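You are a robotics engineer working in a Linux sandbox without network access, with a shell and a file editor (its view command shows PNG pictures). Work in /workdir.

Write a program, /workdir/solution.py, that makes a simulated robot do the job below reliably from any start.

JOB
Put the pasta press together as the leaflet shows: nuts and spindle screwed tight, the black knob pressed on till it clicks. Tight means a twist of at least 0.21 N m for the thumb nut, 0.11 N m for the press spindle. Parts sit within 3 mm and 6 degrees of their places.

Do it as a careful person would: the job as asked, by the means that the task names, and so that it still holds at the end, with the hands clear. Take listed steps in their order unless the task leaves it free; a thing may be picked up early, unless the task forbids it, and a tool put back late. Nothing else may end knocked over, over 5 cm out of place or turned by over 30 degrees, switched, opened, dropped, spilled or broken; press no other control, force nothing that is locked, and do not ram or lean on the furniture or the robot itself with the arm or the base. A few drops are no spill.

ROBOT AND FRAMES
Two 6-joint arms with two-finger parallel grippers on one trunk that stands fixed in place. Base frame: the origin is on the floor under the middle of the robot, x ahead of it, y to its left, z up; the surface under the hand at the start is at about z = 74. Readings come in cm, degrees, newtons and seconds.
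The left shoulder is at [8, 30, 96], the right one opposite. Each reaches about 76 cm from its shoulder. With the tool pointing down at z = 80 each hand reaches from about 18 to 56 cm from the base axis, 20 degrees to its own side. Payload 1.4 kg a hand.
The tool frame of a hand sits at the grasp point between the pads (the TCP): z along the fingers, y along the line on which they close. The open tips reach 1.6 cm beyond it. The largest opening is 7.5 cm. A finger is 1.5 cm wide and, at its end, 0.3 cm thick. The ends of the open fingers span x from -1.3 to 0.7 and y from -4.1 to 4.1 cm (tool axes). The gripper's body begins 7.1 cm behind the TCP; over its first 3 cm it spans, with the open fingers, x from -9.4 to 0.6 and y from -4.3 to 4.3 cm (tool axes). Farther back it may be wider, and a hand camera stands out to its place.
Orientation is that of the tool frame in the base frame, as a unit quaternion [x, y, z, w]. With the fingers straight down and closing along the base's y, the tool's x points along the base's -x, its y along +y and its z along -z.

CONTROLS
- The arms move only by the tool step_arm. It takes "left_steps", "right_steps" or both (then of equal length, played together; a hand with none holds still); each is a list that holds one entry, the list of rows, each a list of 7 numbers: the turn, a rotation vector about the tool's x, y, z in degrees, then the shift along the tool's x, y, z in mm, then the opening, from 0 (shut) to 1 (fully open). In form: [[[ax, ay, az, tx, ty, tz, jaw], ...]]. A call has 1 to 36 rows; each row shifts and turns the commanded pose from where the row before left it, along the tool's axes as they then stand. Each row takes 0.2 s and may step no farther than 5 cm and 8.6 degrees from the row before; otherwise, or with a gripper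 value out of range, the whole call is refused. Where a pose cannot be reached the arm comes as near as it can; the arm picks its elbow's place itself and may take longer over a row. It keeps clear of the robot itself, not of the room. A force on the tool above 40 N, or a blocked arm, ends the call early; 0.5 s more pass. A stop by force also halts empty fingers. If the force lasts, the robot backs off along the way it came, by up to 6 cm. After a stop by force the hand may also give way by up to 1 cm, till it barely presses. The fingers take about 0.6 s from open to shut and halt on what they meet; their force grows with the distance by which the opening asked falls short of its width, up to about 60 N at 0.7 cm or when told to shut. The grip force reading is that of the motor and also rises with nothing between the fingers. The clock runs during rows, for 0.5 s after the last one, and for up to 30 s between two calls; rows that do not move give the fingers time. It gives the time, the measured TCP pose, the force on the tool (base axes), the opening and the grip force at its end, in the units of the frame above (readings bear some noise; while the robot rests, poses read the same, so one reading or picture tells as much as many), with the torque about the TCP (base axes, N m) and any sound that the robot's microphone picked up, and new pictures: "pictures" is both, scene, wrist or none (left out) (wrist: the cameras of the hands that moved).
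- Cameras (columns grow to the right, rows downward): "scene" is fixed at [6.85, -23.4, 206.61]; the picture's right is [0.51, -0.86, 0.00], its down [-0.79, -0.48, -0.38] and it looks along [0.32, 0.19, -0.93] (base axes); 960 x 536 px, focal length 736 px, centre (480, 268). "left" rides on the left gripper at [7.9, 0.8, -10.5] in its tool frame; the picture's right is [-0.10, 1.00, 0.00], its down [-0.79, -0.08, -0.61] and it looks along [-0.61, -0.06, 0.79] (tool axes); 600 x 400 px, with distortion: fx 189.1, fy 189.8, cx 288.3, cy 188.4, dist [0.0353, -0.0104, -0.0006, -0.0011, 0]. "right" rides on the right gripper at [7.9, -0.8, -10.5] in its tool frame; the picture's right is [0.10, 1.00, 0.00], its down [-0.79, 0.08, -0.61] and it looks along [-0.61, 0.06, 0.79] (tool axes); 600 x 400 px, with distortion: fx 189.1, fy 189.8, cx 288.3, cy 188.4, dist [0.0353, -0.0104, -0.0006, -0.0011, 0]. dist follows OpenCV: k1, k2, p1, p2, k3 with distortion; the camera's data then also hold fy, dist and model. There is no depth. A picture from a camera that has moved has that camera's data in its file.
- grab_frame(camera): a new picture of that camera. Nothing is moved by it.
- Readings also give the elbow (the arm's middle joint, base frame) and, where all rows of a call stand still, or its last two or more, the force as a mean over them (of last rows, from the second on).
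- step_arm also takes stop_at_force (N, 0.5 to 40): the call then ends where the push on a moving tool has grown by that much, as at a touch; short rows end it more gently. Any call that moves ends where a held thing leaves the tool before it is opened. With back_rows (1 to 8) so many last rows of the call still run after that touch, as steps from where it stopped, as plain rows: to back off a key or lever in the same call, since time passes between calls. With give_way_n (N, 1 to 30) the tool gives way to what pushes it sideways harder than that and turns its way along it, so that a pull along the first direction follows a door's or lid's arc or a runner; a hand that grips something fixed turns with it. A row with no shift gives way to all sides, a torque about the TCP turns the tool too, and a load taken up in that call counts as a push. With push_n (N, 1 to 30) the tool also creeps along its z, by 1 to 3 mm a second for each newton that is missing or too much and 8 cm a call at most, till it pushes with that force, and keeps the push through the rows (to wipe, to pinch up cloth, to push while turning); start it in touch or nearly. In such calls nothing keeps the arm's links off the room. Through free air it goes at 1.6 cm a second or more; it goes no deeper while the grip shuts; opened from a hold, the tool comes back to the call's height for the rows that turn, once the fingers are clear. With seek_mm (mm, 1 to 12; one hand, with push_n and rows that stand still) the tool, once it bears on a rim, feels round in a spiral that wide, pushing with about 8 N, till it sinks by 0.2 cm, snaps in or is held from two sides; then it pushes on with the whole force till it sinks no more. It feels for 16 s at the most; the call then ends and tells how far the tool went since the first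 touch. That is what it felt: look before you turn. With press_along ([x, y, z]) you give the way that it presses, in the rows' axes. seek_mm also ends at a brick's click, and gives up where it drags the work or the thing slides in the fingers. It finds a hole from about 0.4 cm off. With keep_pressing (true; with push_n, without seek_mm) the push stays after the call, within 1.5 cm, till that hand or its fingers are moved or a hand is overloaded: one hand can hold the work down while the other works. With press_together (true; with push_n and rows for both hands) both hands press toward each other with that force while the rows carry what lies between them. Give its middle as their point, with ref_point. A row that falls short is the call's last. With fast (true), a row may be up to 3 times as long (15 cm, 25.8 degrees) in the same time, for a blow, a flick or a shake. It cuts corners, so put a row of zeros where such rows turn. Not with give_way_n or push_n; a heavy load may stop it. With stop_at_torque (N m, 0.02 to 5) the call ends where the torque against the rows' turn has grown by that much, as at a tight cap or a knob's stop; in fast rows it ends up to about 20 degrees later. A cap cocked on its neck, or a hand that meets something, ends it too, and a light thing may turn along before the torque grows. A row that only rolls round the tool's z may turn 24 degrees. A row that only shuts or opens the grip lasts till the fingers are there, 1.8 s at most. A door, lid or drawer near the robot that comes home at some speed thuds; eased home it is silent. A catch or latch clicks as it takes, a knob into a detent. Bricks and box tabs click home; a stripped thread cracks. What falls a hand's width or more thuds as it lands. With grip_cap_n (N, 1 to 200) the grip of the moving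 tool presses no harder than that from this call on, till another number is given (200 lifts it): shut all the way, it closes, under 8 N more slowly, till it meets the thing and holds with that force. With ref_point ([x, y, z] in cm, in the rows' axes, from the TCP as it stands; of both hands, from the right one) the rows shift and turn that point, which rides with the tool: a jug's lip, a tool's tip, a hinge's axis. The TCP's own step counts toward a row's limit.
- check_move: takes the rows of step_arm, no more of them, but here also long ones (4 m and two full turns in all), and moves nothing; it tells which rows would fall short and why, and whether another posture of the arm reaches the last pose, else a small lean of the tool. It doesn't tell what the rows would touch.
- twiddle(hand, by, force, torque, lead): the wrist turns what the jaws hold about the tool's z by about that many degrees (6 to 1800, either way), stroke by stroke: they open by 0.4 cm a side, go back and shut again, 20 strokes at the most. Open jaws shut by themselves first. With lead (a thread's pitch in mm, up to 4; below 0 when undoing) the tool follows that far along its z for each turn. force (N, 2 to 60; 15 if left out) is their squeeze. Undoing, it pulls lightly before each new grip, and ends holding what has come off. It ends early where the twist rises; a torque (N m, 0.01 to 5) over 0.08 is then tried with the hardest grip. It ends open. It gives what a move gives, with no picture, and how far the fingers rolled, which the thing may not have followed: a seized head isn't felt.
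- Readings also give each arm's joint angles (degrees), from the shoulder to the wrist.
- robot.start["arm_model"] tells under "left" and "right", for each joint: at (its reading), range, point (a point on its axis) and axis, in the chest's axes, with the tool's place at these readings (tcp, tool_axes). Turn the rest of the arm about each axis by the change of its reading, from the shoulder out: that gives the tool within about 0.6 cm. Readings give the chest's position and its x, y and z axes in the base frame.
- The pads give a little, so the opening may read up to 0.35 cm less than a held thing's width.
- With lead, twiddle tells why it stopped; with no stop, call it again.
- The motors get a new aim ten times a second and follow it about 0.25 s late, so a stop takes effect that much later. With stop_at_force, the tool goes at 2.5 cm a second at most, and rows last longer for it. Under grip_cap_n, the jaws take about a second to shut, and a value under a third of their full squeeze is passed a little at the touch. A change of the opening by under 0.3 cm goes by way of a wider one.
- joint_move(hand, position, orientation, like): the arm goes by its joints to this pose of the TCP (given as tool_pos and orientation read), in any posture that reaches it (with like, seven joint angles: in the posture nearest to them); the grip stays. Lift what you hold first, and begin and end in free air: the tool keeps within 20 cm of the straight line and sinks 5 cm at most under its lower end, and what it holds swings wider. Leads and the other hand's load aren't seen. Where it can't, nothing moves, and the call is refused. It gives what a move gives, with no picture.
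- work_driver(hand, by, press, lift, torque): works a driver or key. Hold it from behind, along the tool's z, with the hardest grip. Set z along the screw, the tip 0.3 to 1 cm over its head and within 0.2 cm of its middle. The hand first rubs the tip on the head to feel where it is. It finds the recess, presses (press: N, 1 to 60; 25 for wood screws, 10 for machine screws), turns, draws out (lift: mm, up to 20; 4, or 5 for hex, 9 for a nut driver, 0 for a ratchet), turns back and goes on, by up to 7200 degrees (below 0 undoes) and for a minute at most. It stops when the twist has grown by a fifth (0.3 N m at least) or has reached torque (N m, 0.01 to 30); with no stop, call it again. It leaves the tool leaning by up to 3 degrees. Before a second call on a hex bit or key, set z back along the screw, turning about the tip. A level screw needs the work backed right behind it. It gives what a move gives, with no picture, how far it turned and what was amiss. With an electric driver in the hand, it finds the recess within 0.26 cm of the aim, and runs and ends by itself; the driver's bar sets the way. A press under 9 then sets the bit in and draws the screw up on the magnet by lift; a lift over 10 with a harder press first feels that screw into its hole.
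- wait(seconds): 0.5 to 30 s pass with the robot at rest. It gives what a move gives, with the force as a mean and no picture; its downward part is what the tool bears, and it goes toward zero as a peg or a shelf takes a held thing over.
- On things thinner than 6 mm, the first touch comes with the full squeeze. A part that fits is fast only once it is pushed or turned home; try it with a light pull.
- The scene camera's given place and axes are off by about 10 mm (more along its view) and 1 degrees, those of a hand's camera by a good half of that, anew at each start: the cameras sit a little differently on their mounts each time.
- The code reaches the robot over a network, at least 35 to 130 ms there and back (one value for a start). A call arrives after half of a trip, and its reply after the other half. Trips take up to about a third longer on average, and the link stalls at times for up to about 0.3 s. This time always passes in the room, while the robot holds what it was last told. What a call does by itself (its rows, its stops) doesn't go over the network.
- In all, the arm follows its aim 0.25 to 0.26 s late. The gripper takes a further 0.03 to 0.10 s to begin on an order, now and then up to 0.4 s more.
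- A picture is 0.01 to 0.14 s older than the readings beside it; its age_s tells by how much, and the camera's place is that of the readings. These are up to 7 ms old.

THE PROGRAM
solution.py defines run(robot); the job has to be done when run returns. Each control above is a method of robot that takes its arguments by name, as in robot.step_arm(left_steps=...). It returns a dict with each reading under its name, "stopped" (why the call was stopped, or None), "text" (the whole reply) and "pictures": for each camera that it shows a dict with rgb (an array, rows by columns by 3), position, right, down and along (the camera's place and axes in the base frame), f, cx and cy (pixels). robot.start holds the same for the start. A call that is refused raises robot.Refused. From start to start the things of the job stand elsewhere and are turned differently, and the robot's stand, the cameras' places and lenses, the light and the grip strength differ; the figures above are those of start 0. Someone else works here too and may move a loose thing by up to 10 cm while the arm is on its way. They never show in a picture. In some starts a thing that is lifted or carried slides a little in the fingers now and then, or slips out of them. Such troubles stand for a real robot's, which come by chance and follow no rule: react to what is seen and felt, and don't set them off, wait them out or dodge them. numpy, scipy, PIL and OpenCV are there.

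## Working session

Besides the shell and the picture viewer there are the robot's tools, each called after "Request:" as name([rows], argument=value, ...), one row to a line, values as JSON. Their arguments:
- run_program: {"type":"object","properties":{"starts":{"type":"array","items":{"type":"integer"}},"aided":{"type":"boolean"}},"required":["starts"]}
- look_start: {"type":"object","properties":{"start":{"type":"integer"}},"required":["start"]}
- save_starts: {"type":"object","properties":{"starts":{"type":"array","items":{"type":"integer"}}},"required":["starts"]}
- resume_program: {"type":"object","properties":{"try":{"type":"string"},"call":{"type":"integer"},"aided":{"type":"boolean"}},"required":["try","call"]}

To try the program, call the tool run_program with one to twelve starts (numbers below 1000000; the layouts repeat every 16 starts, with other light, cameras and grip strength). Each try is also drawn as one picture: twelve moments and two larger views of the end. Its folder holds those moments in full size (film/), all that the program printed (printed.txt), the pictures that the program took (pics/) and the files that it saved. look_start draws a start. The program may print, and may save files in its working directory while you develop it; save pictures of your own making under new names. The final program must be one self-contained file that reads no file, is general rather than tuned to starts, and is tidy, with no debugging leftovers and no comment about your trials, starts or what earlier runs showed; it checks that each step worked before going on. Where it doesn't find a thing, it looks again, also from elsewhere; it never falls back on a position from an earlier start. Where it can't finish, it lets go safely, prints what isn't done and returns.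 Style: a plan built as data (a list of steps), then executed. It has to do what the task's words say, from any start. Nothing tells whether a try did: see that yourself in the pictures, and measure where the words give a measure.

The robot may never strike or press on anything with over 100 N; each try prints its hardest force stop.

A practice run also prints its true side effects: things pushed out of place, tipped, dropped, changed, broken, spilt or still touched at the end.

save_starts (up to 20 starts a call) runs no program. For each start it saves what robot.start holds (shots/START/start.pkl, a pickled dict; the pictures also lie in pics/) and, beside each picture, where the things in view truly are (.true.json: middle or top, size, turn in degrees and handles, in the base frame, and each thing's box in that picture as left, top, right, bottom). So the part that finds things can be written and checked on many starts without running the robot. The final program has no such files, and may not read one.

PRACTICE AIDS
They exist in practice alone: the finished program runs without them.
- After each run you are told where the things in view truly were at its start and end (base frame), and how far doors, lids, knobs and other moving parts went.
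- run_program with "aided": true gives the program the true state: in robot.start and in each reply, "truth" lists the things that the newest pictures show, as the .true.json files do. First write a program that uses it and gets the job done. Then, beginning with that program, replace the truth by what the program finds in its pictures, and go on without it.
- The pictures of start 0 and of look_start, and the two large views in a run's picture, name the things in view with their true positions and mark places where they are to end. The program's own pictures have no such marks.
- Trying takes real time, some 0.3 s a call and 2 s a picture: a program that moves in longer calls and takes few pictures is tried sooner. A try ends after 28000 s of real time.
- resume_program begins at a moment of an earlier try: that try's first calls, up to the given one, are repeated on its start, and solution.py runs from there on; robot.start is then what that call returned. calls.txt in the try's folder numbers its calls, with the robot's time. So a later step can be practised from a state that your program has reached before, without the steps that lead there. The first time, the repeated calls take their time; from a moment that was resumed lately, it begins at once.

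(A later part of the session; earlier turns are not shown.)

```bash
cd /workdir && cat src/i_eyes.py src/k_run.py src/x_dev.py src/x_run.py build.py tmp/dev.sh
```

```text
from h_hands import *  # build:drop

# Places for the left hand, mirrored for the right one: position, heading and lean.
LOOKOUTS = [((32, 23, 96), -12, 0), ((44, 17, 95.5), -15, 18), ((44, 28, 95), 5, 15)]
FURTHER_LOOKOUTS = [((57, 26, 97), -30, 15), ((50, 38, 96), 10, 10), ((35, 36, 96), 10, -5), ((34, 15, 98), -35, -5)]
REST = ((36, 30, 96), 0, 15)


def station(hand, position, heading, lean):
    x, y, z = position
    return tool_pose((x, -SIDE[hand] * y - 3, z), -SIDE[hand] * heading, lean)


def rests(thing):
    """The poses in which a part may be met on the table. One that has been in a hand may have fallen over."""
    upright = frame(p=STAND_FLOOR * UP * (thing.kind == "spindle"))
    tilts = FALLEN_TILTS.get(thing.kind, []) if thing.handled else []
    return (turned(upright, TURN_PERIOD.get(thing.kind, 0), 8)
            + [resting(thing.kind, towards, tilt) for tilt in tilts for towards in range(0, 360, 360 if tilt == 180 else 12)])


class Eyes:
    """Finds the things with the hands' cameras and keeps track of them."""

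    def __init__(self, hands):
        self.hands, self.world = hands, hands.world

    def survey(self, shift):
        """Find the base, the leaflet and the parts, from high above them all."""
        world, hands = self.world, self.hands
        views = list(hands.views.values())
        for lookout in LOOKOUTS:
            for hand in SIDE:
                hands.follow(hand, [inverse(hand, shifted(station(hand, *lookout), shift))])
                hands.jaw[hand] = max(hands.jaw[hand] - 3.5, NEARLY_SHUT)
            views += hands.snap(*SIDE)
        found = find_base(world, views[:2] + views[4:6]) or find_base(world, views)
        hands.take(hands.reply)
        if not found:
            raise Trouble("the base of the press is not in sight")
        self.refit(views)
        found = scan(world, views[2:], "leaflet's foot", turned(np.eye(4), 60, 3), 2.0)
        if not found or found[0][0] < 0.22:
            raise Trouble("the leaflet is not in sight")
        world.things["leaflet"].known = True
        world.things["leaflet"].put(found[0][1], 0, 0)
        self.find_missing(views)

    def refit(self, views):
        for view in views:
            self.world.recall(view)
            self.world.fit(view)
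        self.hands.take(self.hands.reply)

    def missing(self):
        return [thing for thing in self.world.loose() if not thing.known]

    def find_missing(self, views):
        things = self.world.things
        for thing in self.missing():
            if find_thing(self.world, views, thing, rests(thing)) and thing.kind == "spindle" and not thing.handled:
                things["stand"].known = True
                things["stand"].put(frame(p=thing.pose[:3, 3] * [1, 1, 0]), (0, 0, 10), (0.2, 0.2, 0))
            note("  find", thing.kind, thing.known, thing.pose[:3, 3], thing.pose[:3, 2], getattr(thing, "debug", ""))  # dev
        left, right = things["left nut"], things["right nut"]
        if right.known and not left.mounted and (not left.known or left.pose[1, 3] < right.pose[1, 3]):
            things.update({"left nut": right, "right nut": left})
        self.refit(views)

    def search(self):
        """Go over the table for the parts whose places are not known, from more and more sides."""
        views, fallen = [], [thing for thing in self.missing() if thing.handled]
        for lookouts in (LOOKOUTS, FURTHER_LOOKOUTS):
            if not self.missing():
                break
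            for hand in SIDE:
                self.park(hand)
                self.hands.jaw[hand] = NEARLY_SHUT
            for lookout in lookouts:
                for hand in SIDE:
                    with suppress(Trouble):
                        self.hands.travel(hand, shifted(self.world.trunk.pose @ station(hand, *lookout), self.world.random.uniform(-1, 1, 3)))
                views += self.look(*SIDE)
            self.find_missing(views)
        for thing in fallen:
            if thing.known and thing.kind in FALLEN_TILTS:
                self.examine(thing)

    def examine(self, thing):
        """Tell how a fallen part lies: from above along which line, then from its side which end is which."""
        middle = MIDDLE[thing.kind]
        hand = self.inspect(apply(thing.pose, middle), slants=(25, 40, 55))
        thing.known = False
        if find_thing(self.world, self.look(hand), thing, rests(thing)) and 180 in FALLEN_TILTS[thing.kind]:
            hand = self.inspect(apply(thing.pose, middle), slants=(62, 70), across=thing.pose[:3, 2] * [1, 1, 0])
            ends = [thing.pose, thing.pose @ frame(turn("x", 180), 2 * middle)]
            thing.known = False
            find_among(self.world, self.look(hand), thing, ends)
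        note("  examined", thing.known, thing.pose[:3, 3], thing.pose[:3, 2], getattr(thing, "debug", ""))  # dev
        dev_look(self, [self.hands.views[hand]])  # dev

    def look(self, *hands, tries=1):
        """Take new pictures and learn from them."""
        for thing in self.world.known():
            if thing.parent is not None:
                thing.loosen_in_hand(1.2, 0.06)
            elif thing.kind in WEIGHT:
                thing.loosen_on_table(0.5, 0.02 if thing.mounted else 0.04)
        views = self.hands.snap(*hands)
        for view in views:
            self.world.fit(view, tries=tries)
            if any(find_slid(self.world, view, thing) for thing in self.world.held(view.arm.hand)):
                tries = 5
        dev_look(self, views)  # dev
        return views

    def check_around(self, hand, thing):
        """See that a part and its neighbours still are where they were."""
        view, = self.look(hand)
        for other in self.world.loose():
            if other.known and np.linalg.norm(other.pose[:3, 3] - thing.pose[:3, 3]) < 25:
                share = agreement(other, view.support)
                other.known = share > 0.45 if other is thing else share > 0.25 or not view.in_sight(other)
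                if not other.known:
                    raise Trouble(f"the {other.kind} is not seen where it was")

    def observe(self, hand, middle, kind, work):
        """Place a hand to watch, from the side, what the other one does at a point in the given poses."""
        corners = box(*zip(SKIN[kind].min(0) - 1, SKIN[kind].max(0) + 1), ROOM).corners
        targets = np.vstack([middle + corners, [(0, 0, 6), (-5, -8, 1), (-5, 8, 1)]])
        eyes = [(middle + turn("z", a) @ [-r, 0, up], abs(np.sin(np.radians(a - heading_of(work[0])))) - r / 15)
                for a in SIDE[hand] * np.arange(0, 91, 15) for r, up in ((17, 7), (21, 8), (25, 9), (29, 9), (34, 9))]
        self.hands.jaw[hand] = NEARLY_SHUT
        space = Space(self.world, self.world.arms[hand], 0, other_poses=work + [self.world.arms[OTHER[hand]].tool.pose])
        self.hands.travel(hand, viewpoint(self.world, space, self.hands.views[hand].picture, targets, eyes))

    def inspect(self, point, slants=(22, 28, 35), across=(0, 0, 0)):
        """Place the nearer hand to look down on a point, at a right angle to a line if one is given. Returns that hand."""
        arm = min(self.world.arms.values(), key=lambda arm: np.linalg.norm(arm.root() - point))
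        sides = [(turn("z", arm.bearing(point) + aside) @ turn("y", -slant) @ UP, slant / 20 + abs(aside) / 100)
                 for aside in range(-100, 101, 20) for slant in slants]
        eyes = [(point + distance * side, -cost - 3 * abs(side @ across)) for side, cost in sides for distance in (13, 16)]
        self.park(OTHER[arm.hand])
        self.hands.jaw[arm.hand] = NEARLY_SHUT
        picture = self.hands.views[arm.hand].picture
        self.hands.travel(arm.hand, viewpoint(self.world, Space(self.world, arm, 0), picture, point + square(1, 1), eyes))
        return arm.hand

    def park(self, hand):
        rest = self.world.trunk.pose @ station(hand, *REST)
        if np.linalg.norm(rest[:3, 3] - self.world.arms[hand].tool.pose[:3, 3]) > 2:
            self.hands.travel(hand, rest)
from j_tasks import *  # build:drop

# Heights are those of a part's foot above the table: where it meets its place, where it is let go, and where it rests.
Place = namedtuple("Place", "y entry stop seat")
Thread = namedtuple("Thread", "hand y seat pitch twist")
Step = namedtuple("Step", "words task part spec", defaults=[None, None])

LEFT_POST = Thread("left", POST_Y, seat=15.97, pitch=0.125, twist=0.21)
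RIGHT_POST = Thread("right", -POST_Y, seat=15.97, pitch=0.125, twist=0.21)
BUSH = Thread("right", 0, seat=11.38, pitch=0.2, twist=0.11)

# The yoke rocks on the barrel, so neither nut is tightened before both are down.
PLAN = [
    Step("find the base and the parts", Survey),
    Step("lay the die in the base", LayIn, "die", Place(0, entry=6.25, stop=5.35, seat=4.97)),
    Step("stand the barrel over the die", SetDown, "barrel", Place(0, entry=6.95, stop=5.65, seat=5.7)),
    Step("put the piston in the barrel", DropIn, "piston", Place(0, entry=14.15, stop=10.8, seat=7.0)),
    Step("slide the yoke over the posts", SetDown, "yoke", Place(0, entry=POST_TOP, stop=14.15, seat=14.2)),
    Step("set the left nut on its post", SetDown, "left nut", Place(POST_Y, entry=POST_TOP, stop=16.6, seat=16.73)),
    Step("run the left nut down", RunDown, "left nut", LEFT_POST),
    Step("set the right nut on its post", SetDown, "right nut", Place(-POST_Y, entry=POST_TOP, stop=16.6, seat=16.73)),
    Step("tighten the right nut", Tighten, "right nut", RIGHT_POST),
    Step("tighten the left nut", Tighten, "left nut", LEFT_POST),
    Step("try the right nut again", Tighten, "right nut", RIGHT_POST),
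    Step("set the spindle in the yoke", SetDown, "spindle", Place(0, entry=16.35, stop=12.5, seat=12.58)),
    Step("tighten the spindle", Tighten, "spindle", BUSH),
    Step("put the wheel on the spindle", KeyOn, "wheel", Place(0, entry=22.4, stop=18.9, seat=19.0)),
    Step("press the knob on", PressOn, "knob", Place(0, entry=22.4, stop=21.3, seat=21.4)),
    Step("take the hands away", StandClear),
]
THINGS = ["base", "leaflet", "yoke", "wheel", "die", "piston", "barrel", "spindle", "stand", "knob", "left nut", "right nut"]
ATTEMPTS = 10


def accomplish(task, words):
    for _ in range(ATTEMPTS):
        try:
            task.do()
            return True
        except Trouble as trouble:
            print(f"Trouble in the step '{words}': {trouble}.")
            note("TROUBLE", trouble)  # dev
    return False


def run(robot):
    eyes = Eyes(Hands(robot, World(THINGS)))
    for index, step in enumerate(PLAN):
        task = step.task(eyes, step)
        if not accomplish(task, step.words):
            for retreat in (task.abandon, StandClear(eyes, step).do):
                with suppress(Trouble):
                    retreat()
            print("Not done: " + "; ".join(later.words for later in PLAN[index:]) + ".")
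            return
    print("The pasta press is put together.")
import pickle, time
np.set_printoptions(precision=2, suppress=True, linewidth=220)
CALLS = open('calls.pkl', 'wb')
KEEP = False
LOG = open('log.txt', 'w')
def note(*a):
    print(*[round(float(x), 2) if isinstance(x, float) else x for x in a], file=LOG, flush=True)
def overlay(w, v, name, k=2, extra=()):
    b, l = w.scene(v.arm); pic = v.picture
    o = Outline(pic, v.arm.camera.pose, b, range(len(l))); off, q = o.match(pic, np.full(len(o.body), 1.0))
    im = cv2.resize(np.clip(pic.rgb, 0, 255).astype(np.uint8)[..., ::-1], None, fx=k, fy=k, interpolation=cv2.INTER_CUBIC).copy()
    for i, p in enumerate(o.pixel):
        c = (0, 255, 0) if (q[i] > 0.1 and abs(off[i]) < 1) else (255, 255, 0) if q[i] > 0.1 else (255, 0, 255)
        cv2.circle(im, tuple(int(x) for x in ((p + .5) * k - .5) * 16), 8, c, -1, cv2.LINE_AA, 4)
    cv2.imwrite(name + '.jpg', im[::-1, ::-1], [cv2.IMWRITE_JPEG_QUALITY, 92])
TRUE = {'die': 'pasta die', 'barrel': 'press barrel', 'piston': 'press piston', 'yoke': 'press yoke', 'wheel': 'hand wheel', 'nut': 'thumb nut', 'spindle': 'press spindle', 'knob': 'spindle knob'}
class Spy:
    def __init__(self, robot, n=0):
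        self.r, self.n, self.start, self.Refused = robot, n, robot.start, robot.Refused
    def __getattr__(self, name):
        def call(**kw):
            self.n += 1
            r = getattr(self.r, name)(**kw)
            pickle.dump((self.n, kw, {k: v for k, v in r.items() if k != 'pictures'}), CALLS); CALLS.flush()
            extra = [l for l in r['text'].split('\n') if not l.startswith(('time_s', 'left_', 'right_', 'chest', 'left joints', 'right joints', 'stops so far'))]
            opts = {k: v for k, v in kw.items() if not k.endswith('_steps') and k not in ('pictures', 'press_along')}
            if (extra and 'pictures' not in kw) or r['stopped'] or 'heard' in r['text']:
                h = 'left' if 'left_steps' in kw else 'right'
                note(f'  #{self.n}', opts, '|'.join(extra)[:400], 'F', r[h + '_contact_force'], 'M', r[h + '_ft_torque'], 'op', r[h + '_opening'])
            return r
        return call
def dev_look(job, views):
    n = job.hands.robot.n; th = job.world.things.get(getattr(job, 'part', None))
    for v in views: overlay(job.world, v, f'o{n:04d}{v.arm.hand[0]}')
    if KEEP: dev_pack(None);pickle.dump((job.world,{v.arm.hand:job.hands.reply['pictures'][v.arm.hand] for v in views},job.hands.reply.get('truth')),open(f'v{n:04d}.pkl','wb'))
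    if th is None: return
    P = th.pose
    T = [(np.r_[np.subtract(t['centre'][:2], (50, -5 * round(job.world.trunk.pose[1, 3] / 5 + 50 * job.world.trunk.pose[1, 0] / 5))), t['foot_top_z'][0] - 74], t['tilt'], t['yaw']) for t in job.hands.reply.get('truth', []) if t['name'] == TRUE[th.kind]]
    t = min(T, key=lambda t: np.linalg.norm(t[0] - P[:3, 3])) if T else ()
    note(f'  #{n} look', th.kind, P[:3, 3], np.degrees(P[:2, 2]).round(1), round(azimuth(P[:3, 0])) if th.kind in TURN_PERIOD else '', *['%d/%d' % v.support.get(th, (0, 0)) for v in views], 'base', *['%d/%d' % v.support[job.world.things['base']] for v in views], 'true', *t)
def save(job, name):
    r, v = job.hands.robot, job.hands.views
    job.hands.robot = None; job.hands.views = None
    pickle.dump((r.n, dev_pack(job)), open(name + '.pkl', 'wb')); job.hands.robot = r; job.hands.views = v
    note('SAVED', name, 'call', r.n, 't', job.hands.reply['time_s'])
def dev_pack(job):
    import sys, types
    m = sys.modules.setdefault(Eyes.__module__, types.ModuleType(Eyes.__module__))
    for k, c in list(globals().items()):
        if isinstance(c, type): setattr(m, k, c)
    return job
def load(robot, path, lost=0):
    dev_pack(None)
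    n, job = pickle.load(open('/workdir/runs/' + path + '.pkl', 'rb'))
    job.hands.robot = Spy(robot, n); job.hands.take(robot.start); job.hands.views = {}
    if lost: dev_lost(job, lost); job.hands.robot.n = 1000
    job.hands.snap(*SIDE)
    return job
def dev_key(task, by):
    tw = task.twist_felt()
    note('  play', by, tw, heading_of(task.arm.tool.pose), [(t['name'], t['yaw']) for t in task.hands.reply.get('truth', []) if t['name'] in ('hand wheel', 'press spindle')])
def dev_run(eyes, first=0, last=99, topple={}):
    for index, step in list(enumerate(PLAN))[first:last]:
        if index in topple:
            with suppress(Trouble): dev_topple(eyes, index, topple[index], int(eyes.hands.reply['time_s']))
        task = step.task(eyes, step); note('==', index, step.words)
        eyes.part = step.part
        ok = accomplish(task, step.words)
        save(eyes, f's{index + 1}' if ok else 'failed')
        if not ok:
            for retreat in (task.abandon, StandClear(eyes, step).do):
                with suppress(Trouble):
                    retreat()
            print('FAILED', step.words); return
    print('done')
def dev_lost(eyes, index):
    t = eyes.world.things[PLAN[index].part]; t.put(t.pose, 0, 0); t.known, t.handled = False, True
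    for h, arm in eyes.world.arms.items(): eyes.hands.command[h] = arm.read; eyes.hands.jaw[h] = arm.opening
    return eyes
def dev_topple(eyes, index, tilt=70, seed=0):
    task = PLAN[index].task(eyes, PLAN[index]); eyes.part = task.part; note('== topple', task.part); eyes.search(); task.pick()
    space = Space(eyes.world, task.arm, task.gape(), [task.thing], []); rng = np.random.default_rng(seed)
    spot = space.free_spot() if task.thing.kind in ('spindle', 'barrel') else task.origin[:3, 3] * [1, 1, 0]
    for up in range(0, 24):
        if up == 12: spot = space.free_spot()
        up %= 12
        for az in rng.uniform(-180, 180, 12):
            cost, place = space.easiest(task.pinches(shifted(resting(task.thing.kind, az, tilt), spot + up * UP), task.way.lean), 2)
            if cost < 4: break
        if cost < 4: break
    note('  topple at', up, az, spot)
    if place is None: task.abandon(); return eyes
    eyes.hands.travel(task.hand, shifted(place, 3 * UP)); task.glide(place); eyes.hands.gripped[task.hand] = 0
    eyes.hands.set_jaw(task.hand, task.gape()); dev_lost(eyes, index); task.glide(shifted(place, 8 * UP))
    return eyes
def run(robot):
    dev_run(Eyes(Hands(Spy(robot), World(THINGS))), topple={2: 65, 3: 100, 5: 80, 7: 110, 11: 65, 14: 80})
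"""python build.py [extra.py ...]: joins src/[a-w]_*.py (and the extras) into solution.py"""
import glob,sys,re
files=sorted(glob.glob('src/[a-w]_*.py'))+sys.argv[1:]
dev=len(sys.argv)>1
imports,body=[],[]
for f in files:
    lines=[]
    for l in open(f).read().split('\n'):
        if l.endswith('# build:drop') or (l.endswith('# dev') and not dev): continue
        if re.match(r'(import|from) \w',l):
            if l not in imports: imports.append(l)
            continue
        lines.append(l)
    body.append('\n'.join(lines).strip('\n'))
head=open('src/header.txt').read() if glob.glob('src/header.txt') else ''
open('solution.py','w').write(head+'\n'.join(sorted(imports,key=lambda l:(l.split()[1].split('.')[0] in('cv2','numpy','scipy'),l.startswith('from'),l)))+'\n\n'+'\n\n\n'.join(body)+'\n')
compile(open('solution.py').read(),'solution.py','exec')
#!/bin/bash
cd /workdir; python build.py src/x_dev.py src/x_run.py; sed -i "s/print(f\"Trouble in the step '{words}': {trouble}.\")/pass/" solution.py; date
```

```bash
cd /workdir && cat src/e_world.py src/f_find.py
```

```text
from d_picture import *  # build:drop


def variances(degrees, cm):
    return np.r_[np.radians(np.broadcast_to(degrees, 3)), np.broadcast_to(cm, 3)] ** 2


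class Link:
    """A frame whose pose on its parent is known only as well as the world's covariance says."""

    def __init__(self, world, parent=None, variance=np.zeros(6)):
        self.world, self.parent, self.local = world, parent, np.eye(4)
        self.slot = slice(len(world.cov), len(world.cov) + len(variance))
        world.cov = np.pad(world.cov, (0, len(variance)))
        world.cov[self.slot, self.slot] = np.diag(variance)
        world.links.append(self)

    @property
    def pose(self):
        return self.local if self.parent is None else self.parent.pose @ self.local

    def own_jacobian(self):
        return adjoint(self.pose)

    def jacobian(self):
        J = np.zeros((6, len(self.world.cov))) if self.parent is None else self.parent.jacobian()
        J[:, self.slot] = self.own_jacobian()
        return J

    def nudge(self, change, undo=False):
        self.local = self.local @ (inv(twist(change)) if undo else twist(change))

    def loosen(self, degrees, cm, keep=1.0, about=np.eye(4)):
        cov = self.world.cov
        cov[self.slot] *= keep
        cov[:, self.slot] *= keep
        cov[self.slot, self.slot] += adjoint(about) * variances(degrees, cm) @ adjoint(about).T

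    def put(self, pose, degrees, cm, parent=None):
        self.parent, self.local = parent, pose if parent is None else inv(parent.pose) @ pose
        self.loosen(degrees, cm, keep=0.0)


class Thing(Link):
    """A part of the press, its base or the spindle's stand."""

    def __init__(self, world, name):
        super().__init__(world)
        self.kind = name.split()[-1]
        self.solids = SHAPES[self.kind]
        self.known = self.handled = self.mounted = False

    def loosen_on_table(self, degrees, cm):
        """Where a thing rests, it slides sideways and turns about the upright."""
        self.loosen((0, 0, degrees), (cm, cm, 0), about=frame(self.pose[:3, :3].T, MARK[self.kind] * UP))

    def loosen_in_hand(self, degrees, cm):
        """Between the pads a part slides along them and swivels about their line, and does little else."""
        self.loosen(degrees * np.array([0.3, 1, 0.3]), cm * np.array([1, 0.3, 1]), about=inv(self.local) @ frame(p=PINCH))


class Arm(Link):
    """An arm with the errors of its readings: joint offsets, and a tilt and shift of the shoulder."""

    def __init__(self, world, hand):
        super().__init__(world, world.trunk, np.r_[np.radians([2.2] * 6 + [0.8] * 2), [1.2] * 3] ** 2)
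        self.hand, self.errors, self.tied = hand, np.zeros(11), False
        self.tool = Link(world, self, variances(0.3, 0.15))
        self.camera = Link(world, self.tool, variances(0.5, 0.35))
        self.read, self.joints, self.opening = np.eye(4), None, 0.0

    def shoulder(self):
        root = frame(p=arm_root(self.hand))
        return root @ twist(np.insert(self.errors[6:], 2, 0.0)) @ inv(root)

    def nudge(self, change, undo=False):
        self.errors = self.errors + (-change if undo else change)
        true, self.points, self.axes = forward(self.hand, self.joints + np.degrees(self.errors[:6]))
        self.local = self.shoulder() @ true @ inv(forward(self.hand, self.joints)[0]) @ self.read

    def own_jacobian(self):
        joints = np.c_[self.axes, np.cross(self.points, self.axes)].T
        root = np.delete(adjoint(frame(p=arm_root(self.hand))), 2, axis=1)
        return adjoint(self.parent.pose @ self.shoulder()) @ np.c_[joints, root]

    def follow(self, read, joints, opening):
        """Take over a new reading. What was learnt of the joints' play fades as they move."""
        travel = np.inf if self.joints is None else np.abs(joints - self.joints).sum()
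        self.read, self.joints, self.opening = read, joints, opening
        self.nudge(0.0)
        keep = np.exp(-travel / 60.0) * (0.85 if travel > 0.25 else 0.995)
        self.tool.local = twist(untwist(self.tool.local) * np.exp(-travel / 60.0))
        self.tool.loosen(0.3 * np.sqrt(1 - keep ** 2), 0.15 * np.sqrt(1 - keep ** 2), keep)

    def joints_for(self, pose):
        """The joint readings at which the tool truly has this pose, or None if it is too far."""
        q = inverse(self.hand, inv(self.parent.pose @ self.shoulder()) @ pose @ inv(self.tool.local))
        return None if q is None else q - np.degrees(self.errors[:6])

    def joints_now(self):
        q = self.joints_for(self.tool.pose)
        return q if q is not None and np.abs(q - self.joints).max() < 5 else self.joints

    def pose_at(self, joints):
        return self.parent.pose @ self.shoulder() @ forward(self.hand, joints + np.degrees(self.errors[:6]))[0] @ self.tool.local

    def root(self):
        return apply(self.parent.pose, arm_root(self.hand))

    def bearing(self, point):
        return azimuth(point - self.root())

    def off_the_trunk(self, pose):
        return apply(inv(self.parent.pose) @ pose, [WRIST_IN_TOOL, self.camera.local[:3, 3]])[:, 0].min() > 21.0

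    def limbs(self, pose):
        """Points along the middle of the forearm and of the wrist's housings, with the tool at this pose."""
        joints = self.joints_for(pose)
        _, points, axes = forward(self.hand, self.joints if joints is None else joints)
        elbow, wrist, centre = points[2:5]
        nose = -6.5 * SIDE[self.hand] * axes[4]
        return apply(self.parent.pose, [*np.linspace(elbow, wrist, 7)[2:], centre, centre + nose, (centre + wrist) / 2 + nose])

    def fingers(self):
        return [(FINGERS[side], self.tool.pose @ frame(p=(0, side * self.opening / 2, 0))) for side in (-1, 1)]


class View:
    """A hand's picture, the reading that goes with it, and what fitting it to the world gave."""

    def __init__(self, arm, data):
        self.arm, self.picture = arm, Picture(data)
        self.reading = (arm.read, arm.joints, arm.opening)
        self.camera, self.support = arm.camera.pose, {}

    def in_sight(self, thing):
        return self.support.get(thing, (0, 0))[1] >= 30


def agreement(thing, *supports):
    """The share of a thing's outline that some views bear out; little of it in sight counts against it."""
    good, seen = np.sum([support.get(thing, (0, 0)) for support in supports], axis=0)
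    return good / max(seen, 18)


class World:
    """Where everything is, in the frame of the press's base, kept by a Kalman filter on outlines."""

    def __init__(self, names):
        self.cov, self.links = np.zeros((0, 0)), []
        self.trunk = Link(self)
        self.trunk.local = frame(p=-TABLE_Z * UP)
        self.arms = {hand: Arm(self, hand) for hand in SIDE}
        self.things = {name: Thing(self, name) for name in names}
        self.random = np.random.default_rng(0)

    def known(self):
        return [thing for thing in self.things.values() if thing.known]

    def loose(self):
        return [thing for thing in self.things.values() if thing.kind in WEIGHT and not thing.mounted and thing.parent is None]

    def held(self, hand):
        return [thing for thing in self.known() if thing.parent is self.arms[hand].tool]

    def nudge(self, change, undo=False):
        for link in self.links:
            link.nudge(change[link.slot], undo)

    def scene(self, arm):
        """The bodies before a hand's camera, and the links of those whose outlines are fitted."""
        other = self.arms[OTHER[arm.hand]]
        bodies = [(thing.solids, thing.pose) for thing in self.known()] + arm.fingers() + other.fingers()
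        bodies += [(PALM, arm.tool.pose), (PALM + BOOM, other.tool.pose)]
        return bodies, self.known() + [arm.tool] * 2 + [other.tool] * 2 * len(self.held(other.hand))

    def settle(self, view, change, ignored):
        """Pull the outlines onto the picture from a first guess; the world is left as it was."""
        camera, picture, size = view.arm.camera, view.picture, len(self.cov)
        widest = 8.0
        while True:
            self.nudge(change)
            bodies, links = self.scene(view.arm)
            outline = Outline(picture, camera.pose, bodies, range(len(links)))
            relative = [adjoint(inv(camera.pose)) @ (link.jacobian() - camera.jacobian()) for link in links]
            self.nudge(change, undo=True)
            groups = [(links[i], relative[i], outline.body == i) for i in np.unique(outline.body)]
            lever = outline.leverage(picture)
            A = np.zeros((len(lever), size))
            for _, J, own in groups:
                A[own] = lever[own] @ J
            coarse = np.maximum(1.0, 15.0 / np.linalg.norm(outline.seen, axis=1))
            spread = np.minimum(np.sqrt((A @ self.cov * A).sum(1) + 0.6 * coarse ** 2), widest * coarse)
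            offset, quality = outline.match(picture, spread)
            trust = (quality > 0.1) * np.minimum(quality / 0.5, 1) * np.where(outline.clear, 1.0, 0.4)
            bias = np.c_[0.15 * outline.normal, np.full(len(lever), 0.25)] * coarse[:, None]
            wanted, error = offset + A @ change, offset
            for scale in (1.0, 0.6, 0.45):
                H, g = np.zeros((size, size)), np.zeros(size)
                weight = trust / (1 + (error / (scale * spread)) ** 2) / (0.3 * spread ** 2 + 0.1)
                for link, J, own in groups:
                    if link not in ignored and np.mean(trust[own] > 0) > 0.3:
                        L, B, w = np.c_[lever[own], wanted[own]], bias[own], weight[own]
                        M = L.T * w @ L - L.T * w @ B @ np.linalg.solve(B.T * w @ B + np.eye(3), B.T * w @ L)
                        H += J.T @ M[:6, :6] @ J
                        g += J.T @ M[:6, 6]
                cov = np.linalg.solve(np.eye(size) + self.cov @ H, self.cov)
                change = cov @ g
                error = wanted - A @ change
            if widest <= 0.8:
                break
            widest = (spread / coarse).max()
            widest = max(0.8, widest * (0.85 if np.abs((error - offset) / coarse).max() > 0.5 * widest else 0.5))
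        agrees = (quality > 0.1) & (np.abs(error) < coarse)
        support = {link: (0, 0) for link in links}
        for link, _, own in groups:
            support[link] = (support[link][0] + agrees[own].sum(), support[link][1] + own.sum())
        return change, (cov + cov.T) / 2, support

    def fit(self, view, guess=None, tries=1, need=None, least=0.55):
        """Learn from a view, unless it fails to show the needed thing. What it does not bear out has no say."""
        guess = np.zeros(len(self.cov)) if guess is None else guess
        starts = [guess] + [self.random.multivariate_normal(guess, 0.3 * self.cov, check_valid="ignore") for _ in range(tries - 1)]
        results = [self.settle(view, start, ()) for start in starts]
        change, cov, support = max(results, key=lambda result: sum(good for good, _ in result[2].values()))
        doubted = [link for link, (good, seen) in support.items() if 0 < good < 0.4 * seen]
        if doubted:
            change, cov, support = self.settle(view, change, doubted)
        view.support = support
        if need is not None and agreement(need, support) < least:
            return False
        self.nudge(change)
        self.cov, view.camera = cov, view.arm.camera.pose
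        return True

    def guess(self, view, thing, seen):
        """The likeliest change that puts a thing about where it was seen, in the camera's frame."""
        camera = view.arm.camera
        J = adjoint(inv(thing.pose)) @ (thing.jacobian() - camera.jacobian())
        miss = untwist(inv(thing.pose) @ camera.pose @ seen)
        return self.cov @ J.T @ np.linalg.solve(J @ self.cov @ J.T + np.diag(variances(4.0, 0.4)), miss)

    def recall(self, view):
        """Set an arm to the reading at which a view was taken."""
        view.arm.follow(*view.reading)
        view.camera = view.arm.camera.pose
from e_world import *  # build:drop

TILE, LEAST_SCORE = 8.0, 0.33


def free_pixels(world, view):
    """Which pixels show neither the hand nor a thing that is known already."""
    picture, tool = view.picture, view.camera @ inv(view.arm.camera.local)
    bodies = [(thing.solids, thing.pose) for thing in world.known()] + [(PALM, tool)]
    bodies += [(FINGERS[side], tool @ frame(p=(0, side * view.reading[2] / 2, 0))) for side in (-1, 1)]
    grid = np.stack(np.meshgrid(*(np.arange(1.5, n, 4) for n in picture.size)), -1)
    rays = picture.rays(grid.reshape(-1, 2)) @ view.camera[:3, :3].T
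    free = (cast(bodies, view.camera[:3, 3], rays)[2] < 0).reshape(grid.shape[:2])
    return np.pad(cv2.resize(free.astype(np.float32), picture.size.tolist())[2:-2, 2:-2], 2)


def square(half, step):
    line = np.arange(-half, half + step / 2, step)
    return np.stack(np.meshgrid(line, line, 0.0), -1).reshape(-1, 3)


def evidence(view, free, kind, pose, shifts, width):
    """For a pose under each shift: how well the picture shows the outline, and what share of it is in sight."""
    picture, paint = view.picture, PAINT[kind]
    outline = Outline(picture, view.camera, [(SHAPES[kind], pose)], [0])
    if paint in SCORED:
        outline.keep(outline.inner == paint)
    if len(outline.body) < 12 or not picture.shows(outline.pixel, 7).all():
        return np.zeros((2, len(shifts)))
    outline.keep(slice(None, None, 1 + len(outline.body) // 90))
    pixels = picture.project(np.float32(outline.seen) + np.float32(shifts @ view.camera[:3, :3])[:, None])
    out = np.float32(width * outline.normal)
    if paint in SCORED:
        score = sample(picture.score[paint], pixels - out) - sample(picture.score[paint], pixels + out)
    else:
        jump, ripple = (np.abs(sample(picture.rgb, pixels + d) - sample(picture.rgb, pixels - d)) @ np.ones(3, np.float32)
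                        for d in (out, out[:, ::-1] * np.float32([1, -1])))
        within = pixels + np.float32(0.3 * (outline.pixel.mean(0) - outline.pixel))
        greyer = sample(picture.grey, within) * sample(free, within) * sample(picture.score[ROOM], pixels + out)
        score = np.maximum(jump - ripple, 0) / (jump + 25.0) + 0.4 * greyer
    wood = np.maximum(0.3 + 0.7 * sample(picture.score[ROOM], pixels + 2 * out), outline.outer != ROOM)
    sight = sample(free, pixels - out)
    return np.array([(np.maximum(score, 0) * wood * sight).mean(1), sight.mean(1)])


def apart(found):
    """The best of each cluster among (score, pose), best first."""
    best = []
    for score, pose in sorted(found, key=lambda entry: -entry[0])[:200]:
        if all(np.linalg.norm(pose[:3, 3] - other[:3, 3]) > 2.0 for _, other in best):
            best.append((score, pose))
    return best


def sweep(world, view, free, kind, rests, width):
    """Slide a thing's outline over the table, in each of its resting poses, as one view sees it."""
    picture, to_camera = view.picture, inv(view.camera)
    hint = picture.score[PAINT[kind]] if PAINT[kind] in SCORED else cv2.dilate(1 - picture.score[ROOM], np.ones((11, 11)))
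    hint = cv2.blur(hint * free, (7, 7))
    tiles = apply(world.trunk.pose, [(x, y, 0) for x in np.arange(20, 78, TILE) for y in np.arange(-52, 53, TILE)])
    for tile in tiles * [1, 1, 0]:
        grid = square(0.55 * TILE, 1.3 * width * max(apply(to_camera, tile)[2], 15.0) / picture.focal[0])
        for rest in rests:
            marks = apply(to_camera, tile + grid + apply(rest, MARK[kind]))
            pixels = picture.project(marks)
            likely = grid[(marks[:, 2] > 5) & (np.linalg.norm(marks, axis=1) < 55) & picture.shows(pixels, 6)
                          & (sample(hint, pixels[None])[0] > 0.25)]
            if len(likely):
                middle = likely.mean(0)
                score, sight = evidence(view, free, kind, shifted(rest, tile + middle), likely - middle, width)
                score /= np.maximum(sight, 0.75)
                yield score.max(), shifted(rest, tile + likely[score.argmax()])


def scan(world, views, kind, rests, width=1.6):
    """Likely poses of a thing on the table, scored by all the views together, best first."""
    masks = [free_pixels(world, view) for view in views]
    found, shifts = [], square(0.45, 0.15)
    for view, free in zip(views, masks):
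        for _, pose in apart(sweep(world, view, free, kind, rests, width))[:3]:
            score, sight = sum(evidence(*pair, kind, pose, shifts, width) for pair in zip(views, masks))
            score /= sight + 0.5
            found.append((score.max(), shifted(pose, shifts[score.argmax()])))
    return apart(found)


def turned(rest, period, step):
    return [frame(turn("z", yaw)) @ rest for yaw in np.arange(-period / 2, period / 2, step)] or [rest]


def find_base(world, views):
    """Tie each arm to the press's base. Returns whether both have seen it."""
    base = world.things["base"]
    for hand in ("right", "left"):
        arm, found, base.known = world.arms[hand], [], False
        for view in views:
            if view.arm is arm and not arm.tied:
                world.recall(view)
                found += [(score, view, inv(view.camera) @ pose)
                          for score, pose in scan(world, [view], "base", turned(np.eye(4), 180, 10), 4.0)[:1]]
        base.known = True
        for _, view, seen in sorted(found, key=lambda entry: -entry[0]):
            world.recall(view)
            if not world.arms[OTHER[hand]].tied:
                world.trunk.put(inv(view.camera @ seen) @ world.trunk.pose, (0.2, 0.2, 10), (8, 8, 0.5))
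            arm.tied = world.fit(view, world.guess(view, base, seen), tries=3, need=base)
            if arm.tied:
                break
    return all(arm.tied for arm in world.arms.values())


def find_thing(world, views, thing, rests):
    """Look for a thing on the table, and take the first place that the views bear out."""
    thing.known = False
    found = scan(world, views, thing.kind, rests)
    for score, pose in found[:3]:
        thing.known = score > LEAST_SCORE
        thing.put(pose, 0, 0)
        thing.loosen_on_table(5, 0.4)
        for view in sorted(views, key=lambda v: np.linalg.norm(v.camera[:3, 3] - pose[:3, 3])) if thing.known else ():
            world.recall(view)
            if world.fit(view, need=thing):
                thing.debug = (round(float(score), 2), [round(float(s), 2) for s, p in found if p is not pose][:2], view.support[thing])  # dev
                return True
        thing.known = False
    return False


def find_among(world, views, thing, poses):
    """Take the pose, among some, that the views bear out best, if they bear out any."""

    def merit(pose):
        thing.put(pose, 2.5, 0.2)
        return agreement(thing, *(world.settle(view, np.zeros(len(world.cov)), ())[2] for view in views))

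    thing.known = True
    note("  among", [(round(pose[2, 3], 1), round(merit(pose), 2)) for pose in poses])  # dev
    thing.put(max(poses, key=merit), 2.5, 0.2)
    for view in views:
        world.fit(view)
    thing.known = agreement(thing, *(view.support for view in views)) > 0.5


def find_slid(world, view, thing):
    """Whether a hand's own view fits its load much better elsewhere between the pads. If so, that is taken."""
    share, cov = agreement(thing, view.support), world.cov.copy()
    if share > 0.8 or not view.in_sight(thing):
        return False
    thing.loosen_in_hand(6.0, 0.4)
    if world.fit(view, tries=3, need=thing, least=max(share + 0.18, 0.5)):
        note("  SLID", round(float(share), 2), round(float(agreement(thing, view.support)), 2))  # dev
        return True
    world.cov = cov
    return False
```

```bash
cd /workdir && cat src/a_geom.py src/c_models.py; diff <(cat old/src_029/j_tasks.py) src/j_tasks.py | grep -n -i -E "GRIPS|Grip\(|holding_pose" | head -20; grep -n -A2 "def holding_pose" old/src_029/j_tasks.py; grep -n -A3 "^GRIPS" old/src_029/j_tasks.py
```

```text
import numpy as np
import cv2
from scipy.spatial.transform import Rotation

UP = np.array([0.0, 0.0, 1.0])
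DOWN = np.diag([-1.0, 1.0, -1.0])
SIDE = {"left": -1.0, "right": 1.0}
OTHER = {"left": "right", "right": "left"}


def rot(vector):
    """Rotation matrix of a rotation vector in radians."""
    return cv2.Rodrigues(np.asarray(vector, float))[0]


def rotvec(matrix):
    return Rotation.from_matrix(matrix).as_rotvec()


def turn(axis, degrees):
    return rot(np.eye(3)["xyz".index(axis)] * np.radians(degrees))


def frame(R=np.eye(3), p=(0.0, 0.0, 0.0)):
    T = np.eye(4)
    T[:3, :3], T[:3, 3] = R, p
    return T


def inv(T):
    return frame(T[:3, :3].T, -T[:3, :3].T @ T[:3, 3])


def apply(T, points):
    return np.asarray(points, float) @ T[:3, :3].T + T[:3, 3]


def shifted(T, by):
    return frame(T[:3, :3], T[:3, 3] + by)


def twist(v):
    """The pose that a small turn v[:3] and shift v[3:] lead to."""
    return frame(rot(v[:3]), v[3:])


def untwist(T):
    return np.r_[rotvec(T[:3, :3]), T[:3, 3]]


def adjoint(T):
    """Carries a small turn and shift from the frame T into the frame that T is given in."""
    A = np.zeros((6, 6))
    A[:3, :3] = A[3:, 3:] = T[:3, :3]
    A[3:, :3] = np.cross(T[:3, 3], T[:3, :3].T).T
    return A


def unit(v):
    return v / np.maximum(np.linalg.norm(v, axis=-1, keepdims=True), 1e-12)


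def azimuth(v):
    return np.degrees(np.arctan2(v[1], v[0]))


def wrap(degrees, period=360.0):
    return (degrees + period / 2) % period - period / 2


def tool_pose(point, heading, lean):
    """Tool pose with level closing line, the fingers leaning out along the heading."""
    return frame(turn("z", heading) @ turn("y", -lean) @ DOWN, point)


def heading_of(pose):
    return azimuth(pose[:3, 1]) - 90


UPPER_ARM, FOREARM, FOREARM_BEND, WRIST = 26.4, 25.224, 13.762, 7.4
WRIST_IN_TOOL = np.array([-4.4, 0.0, -16.63])
JOINT_RANGE = np.array([[-148, 173], [-88, 118], [2, 175], [-88, 88], [2, 178], [-118, 118]], float)


def arm_root(hand):
    return np.array([6.0, -30.0 * SIDE[hand], 96.0])


def forward(hand, q):
    """Tool pose, and a point on and the direction of each joint's axis."""
    s = SIDE[hand]
    Z = turn("z", s * q[0])
    ray = lambda a: Z @ [np.sin(np.radians(a)), 0.0, np.cos(np.radians(a))]
    shoulder = arm_root(hand) + 2.0 * Z[:, 0]
    elbow = shoulder + UPPER_ARM * ray(q[1])
    wrist = elbow + FOREARM * ray(q[1] + q[2] - FOREARM_BEND)
    centre = wrist + WRIST * ray(q[1] + q[2] + q[3])
    A = Z @ turn("y", q[1] + q[2] + q[3] - 180)
    R = A @ turn("x", -s * (q[4] - 90)) @ DOWN @ turn("z", s * q[5])
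    points = np.array([arm_root(hand), shoulder, elbow, wrist, centre, centre])
    axes = np.array([s * UP, Z[:, 1], Z[:, 1], Z[:, 1], -s * A[:, 0], s * R[:, 2]])
    return frame(R, centre - R @ WRIST_IN_TOOL), points, axes


def inverse(hand, T):
    """Joint angles for a tool pose, or None where it is too far."""
    s = SIDE[hand]
    centre = apply(T, WRIST_IN_TOOL) - arm_root(hand)
    yaw = np.degrees(np.arctan2(centre[1], centre[0]))
    R = turn("z", -yaw) @ T[:3, :3]
    pitch = np.arctan2(R[0, 2], R[2, 2]) % (2 * np.pi)
    side = np.degrees(np.arcsin(np.clip(R[1, 2], -1, 1)))
    rest = (turn("y", np.degrees(pitch) - 180) @ turn("x", side) @ DOWN).T @ R
    roll = np.degrees(np.arctan2(rest[1, 0], rest[0, 0]))
    x = np.hypot(centre[0], centre[1]) - 2.0 - WRIST * np.sin(pitch)
    z = centre[2] - WRIST * np.cos(pitch)
    c = (x * x + z * z - UPPER_ARM ** 2 - FOREARM ** 2) / (2 * UPPER_ARM * FOREARM)
    if abs(c) > 1:
        return None
    bend = np.arccos(c)
    lift = np.arctan2(x, z) - np.arctan2(FOREARM * np.sin(bend), UPPER_ARM + FOREARM * c)
    lift, elbow = np.degrees(lift), np.degrees(bend) + FOREARM_BEND
    return np.array([s * yaw, lift, elbow, np.degrees(pitch) - lift - elbow, 90 - s * side, s * roll])
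from b_shapes import *  # build:drop

POST_Y, POST_TOP, SEAT_FLOOR, SEAT_RIM, STAND_FLOOR = 5.2, 17.65, 4.95, 5.65, 0.8
SHAPES = {
    "base": [Hull([(x * (5.39 - cut), y * (8.9 - cut), z) for x in (-1, 1) for y in (-1, 1)
                   for cut, z in ((0.09, 0), (0, 0.09), (0, 1.21), (0.09, 1.3))], GREEN),
             box((-3.39, 3.39), (-6.77, 6.77), (3.82, SEAT_FLOOR), GREEN),
             Lathe([(3.2, SEAT_FLOOR), (3.2, SEAT_RIM), (2.4, SEAT_RIM), (2.4, SEAT_FLOOR)], GREEN)]
            + [solid for y in (-POST_Y, POST_Y) for solid in
               (rod(1.0, 1.3, 3.82, GREEN, (0, y)), rod(0.39, SEAT_FLOOR, POST_TOP, POST, (0, y)))],
    "die": [Lathe([(0, 0), (2.15, 0), (2.3, 0.15), (2.3, 1.82), (2.15, 1.97), (0, 1.97)], BRASS)],
    "barrel": [Lathe([(2.35, 0), (2.79, 0), (2.79, 8.45), (2.35, 8.45), (2.35, 0)], [STEEL, STEEL, RIM, BORE])],
    "piston": [Lathe([(0, 0), (2.28, 0), (2.28, 1.5), (1.1, 1.5), (1.1, 4.17), (0, 4.17)], WHITE)],
    "yoke": [box((-1.8, 1.8), (-6.9, 6.9), (0, 1.8), RED),
             Lathe([(1.5, 1.8), (1.5, 2.15), (0.86, 2.15), (0, 2.15)], [BRASS, BRASS, HOLLOW])]
            + [Lathe([(0.45, 1.805), (0, 1.805)], HOLLOW, (0, y)) for y in (-POST_Y, POST_Y)],
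    "nut": [Lathe([(0, 0), (0.9, 0), (0.9, 0.34), (1.48, 0.34), (1.48, 1.6), (0.42, 1.6), (0, 1.6)], [BRASS] * 5 + [HOLLOW])],
    "spindle": [Lathe([(0, 0), (0.62, 0), (0.77, 0.15), (0.77, 5.0), (1.4, 5.0), (1.4, 7.55), (0.76, 7.55), (0.76, 9.7),
                       (0.4, 9.9), (0.4, 10.95), (0, 10.95)], STEEL)],
    "stand": [box((-2.98, 2.98), (-2.98, 2.98), (0, 3.55), BLOCK)],
    "wheel": [Lathe([(3.85, 0), (4.53, 0), (4.68, 0.15), (4.68, 0.78), (4.53, 0.93), (3.85, 0.93), (3.7, 0.78),
                     (3.7, 0.15), (3.85, 0)], RED),
              Lathe([(0, 0), (1.39, 0), (1.39, 2.29), (0.7, 2.29), (0, 2.29)], [RED, RED, RED, HOLLOW])]
             + [box((-3.8, 3.8), (-0.33, 0.33), (0.15, 0.78), RED, a) for a in (0, 60, 120)],
    "knob": [Lathe([(0, 0), (1.09, 0), (1.09, 1.62), (0.69, 2.07), (0, 2.07)], BLACK)],
    "leaflet": [Hull([(x, y, z) for x, z in ((0, 0), (9.2, 26.5), (18.4, 0)) for y in (-21, 21)], PAPER)],
    "leaflet's foot": [Hull([(0.35 * z + x, y, z) for x in (0, 0.2) for y in (-21, 21) for z in (0, 7)], WHITE)],
}
PAINT = {"base": GREEN, "die": BRASS, "barrel": STEEL, "piston": WHITE, "yoke": RED, "nut": BRASS,
         "spindle": STEEL, "stand": BLOCK, "wheel": RED, "knob": BLACK, "leaflet's foot": WHITE}
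WEIGHT = {"die": 2.1, "barrel": 3.7, "piston": 0.4, "yoke": 2.3, "nut": 0.7, "spindle": 2.0, "wheel": 1.2, "knob": 0.1}
# How far the axis of a fallen part may be tilted where it comes to rest.
FALLEN_TILTS = {"die": [90], "barrel": [90], "piston": [90, 114], "spindle": [90], "nut": [90, 180], "knob": [90, 180]}
TURN_PERIOD = {"base": 180, "yoke": 180, "stand": 90, "wheel": 60}

PINCH = np.array([-0.3, 0.0, 0.9])
# A finger in three levels, tip first: tool z, x of its two edges, thickness.
FINGER_LEVELS = [(1.32, 0.32, -0.85, 0.27), (-1.45, 0.32, -3.25, 0.76), (-4.27, 0.32, -6.3, 1.92)]


def finger(side):
    rings = [[(x, side * y, z) for x in (near, far) for y in (0, thick)] for z, near, far, thick in FINGER_LEVELS]
    return [Hull(rings[0] + rings[1], BLACK), Hull(rings[1] + rings[2], BLACK),
            Hull([(x, side * y, z) for z, xs in ((-4.27, (0.5, -6.5)), (-6.2, (0.8, -9.2)), (-7.6, (0.8, -9.4)))
                  for x in xs for y in (-0.1, 2.3)], HIDDEN)]


JAW_LEVELS = [(1.6, 0.7, -1.3, 0.35), (-0.8, 0.7, -2.9, 0.75), (-2.7, 0.7, -5.0, 1.55), (-3.9, 0.7, -6.4, 1.7),
              (-5.2, 0.7, -9.4, 2.55), (-7.6, 0.7, -9.4, 2.6)]
FINGERS = {side: finger(side) for side in (-1, 1)}
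PALM = [box((-9.6, 0.8), (-4.4, 4.4), (-10.1, -6.0), HIDDEN), box((-13.0, -0.9), (-3.9, 3.9), (-21.0, -10.1), HIDDEN)]
BOOM = [Hull([(x, y, z) for x, z in ((-1, -12.2), (-1, -10.8), (9, -9.7), (11, -12), (9, -14)) for y in (-2.3, 2.3)], HIDDEN)]
MARK = {"base": (0, 0, 3.5), "die": (0, 0, 1), "barrel": (0, 0, 8.4), "piston": (0, 0, 1.5), "yoke": (0, 3.2, 1), "nut": (0, 0, 0.8),
        "spindle": (0, 0, 7), "stand": (0, 0, 2), "wheel": (0, 0, 0.8), "knob": (0, 0, 1), "leaflet's foot": (1, 0, 3)}
2:<          "yoke": Grip(1.4, 3.6, 2.2), "nut": Grip(1.4, 3.0, 1.6), "spindle": Grip(6.6, 2.8, 8.0),
3:<          "wheel": Grip(2.1, 2.9, 2.3), "knob": Grip(1.4, 2.2, 2.1)}
5:>          "yoke": Grip(1.2, 3.6, 2.2), "nut": Grip(1.2, 3.0, 1.6), "spindle": Grip(6.6, 2.8, 8.0),
6:>          "wheel": Grip(2.1, 2.9, 2.3), "knob": Grip(1.2, 2.2, 2.1)}
19:<     def grips(self, hand):
45:<     def choose_grip(self):
50:<         options = list(self.grips(nearer))
52:<             options += self.grips(OTHER[nearer])
104:<         self.hand, self.lean, heading, self.heading = self.choose_grip()
416:    def holding_pose(self, heading, up=0.0):
417-        return pinch_pose(self.thing.pose[:3, 3] + (self.grip.height + up) * UP, heading, self.LEAN) @ frame(p=(0, 0, 0.2))
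418-
6:GRIPS = {"die": Grip(1.8, 4.6, 2.0), "barrel": Grip(7.3, 5.6, 8.5), "piston": Grip(3.6, 2.2, 4.2),
7-         "yoke": Grip(1.4, 3.6, 2.2), "nut": Grip(1.4, 3.0, 1.6), "spindle": Grip(6.6, 2.8, 8.0),
8-         "wheel": Grip(2.1, 2.9, 2.3), "knob": Grip(1.4, 2.2, 2.1)}
9-# How far a threaded part is turned at a time, at what pace, and the growth of the twist that ends it.
```

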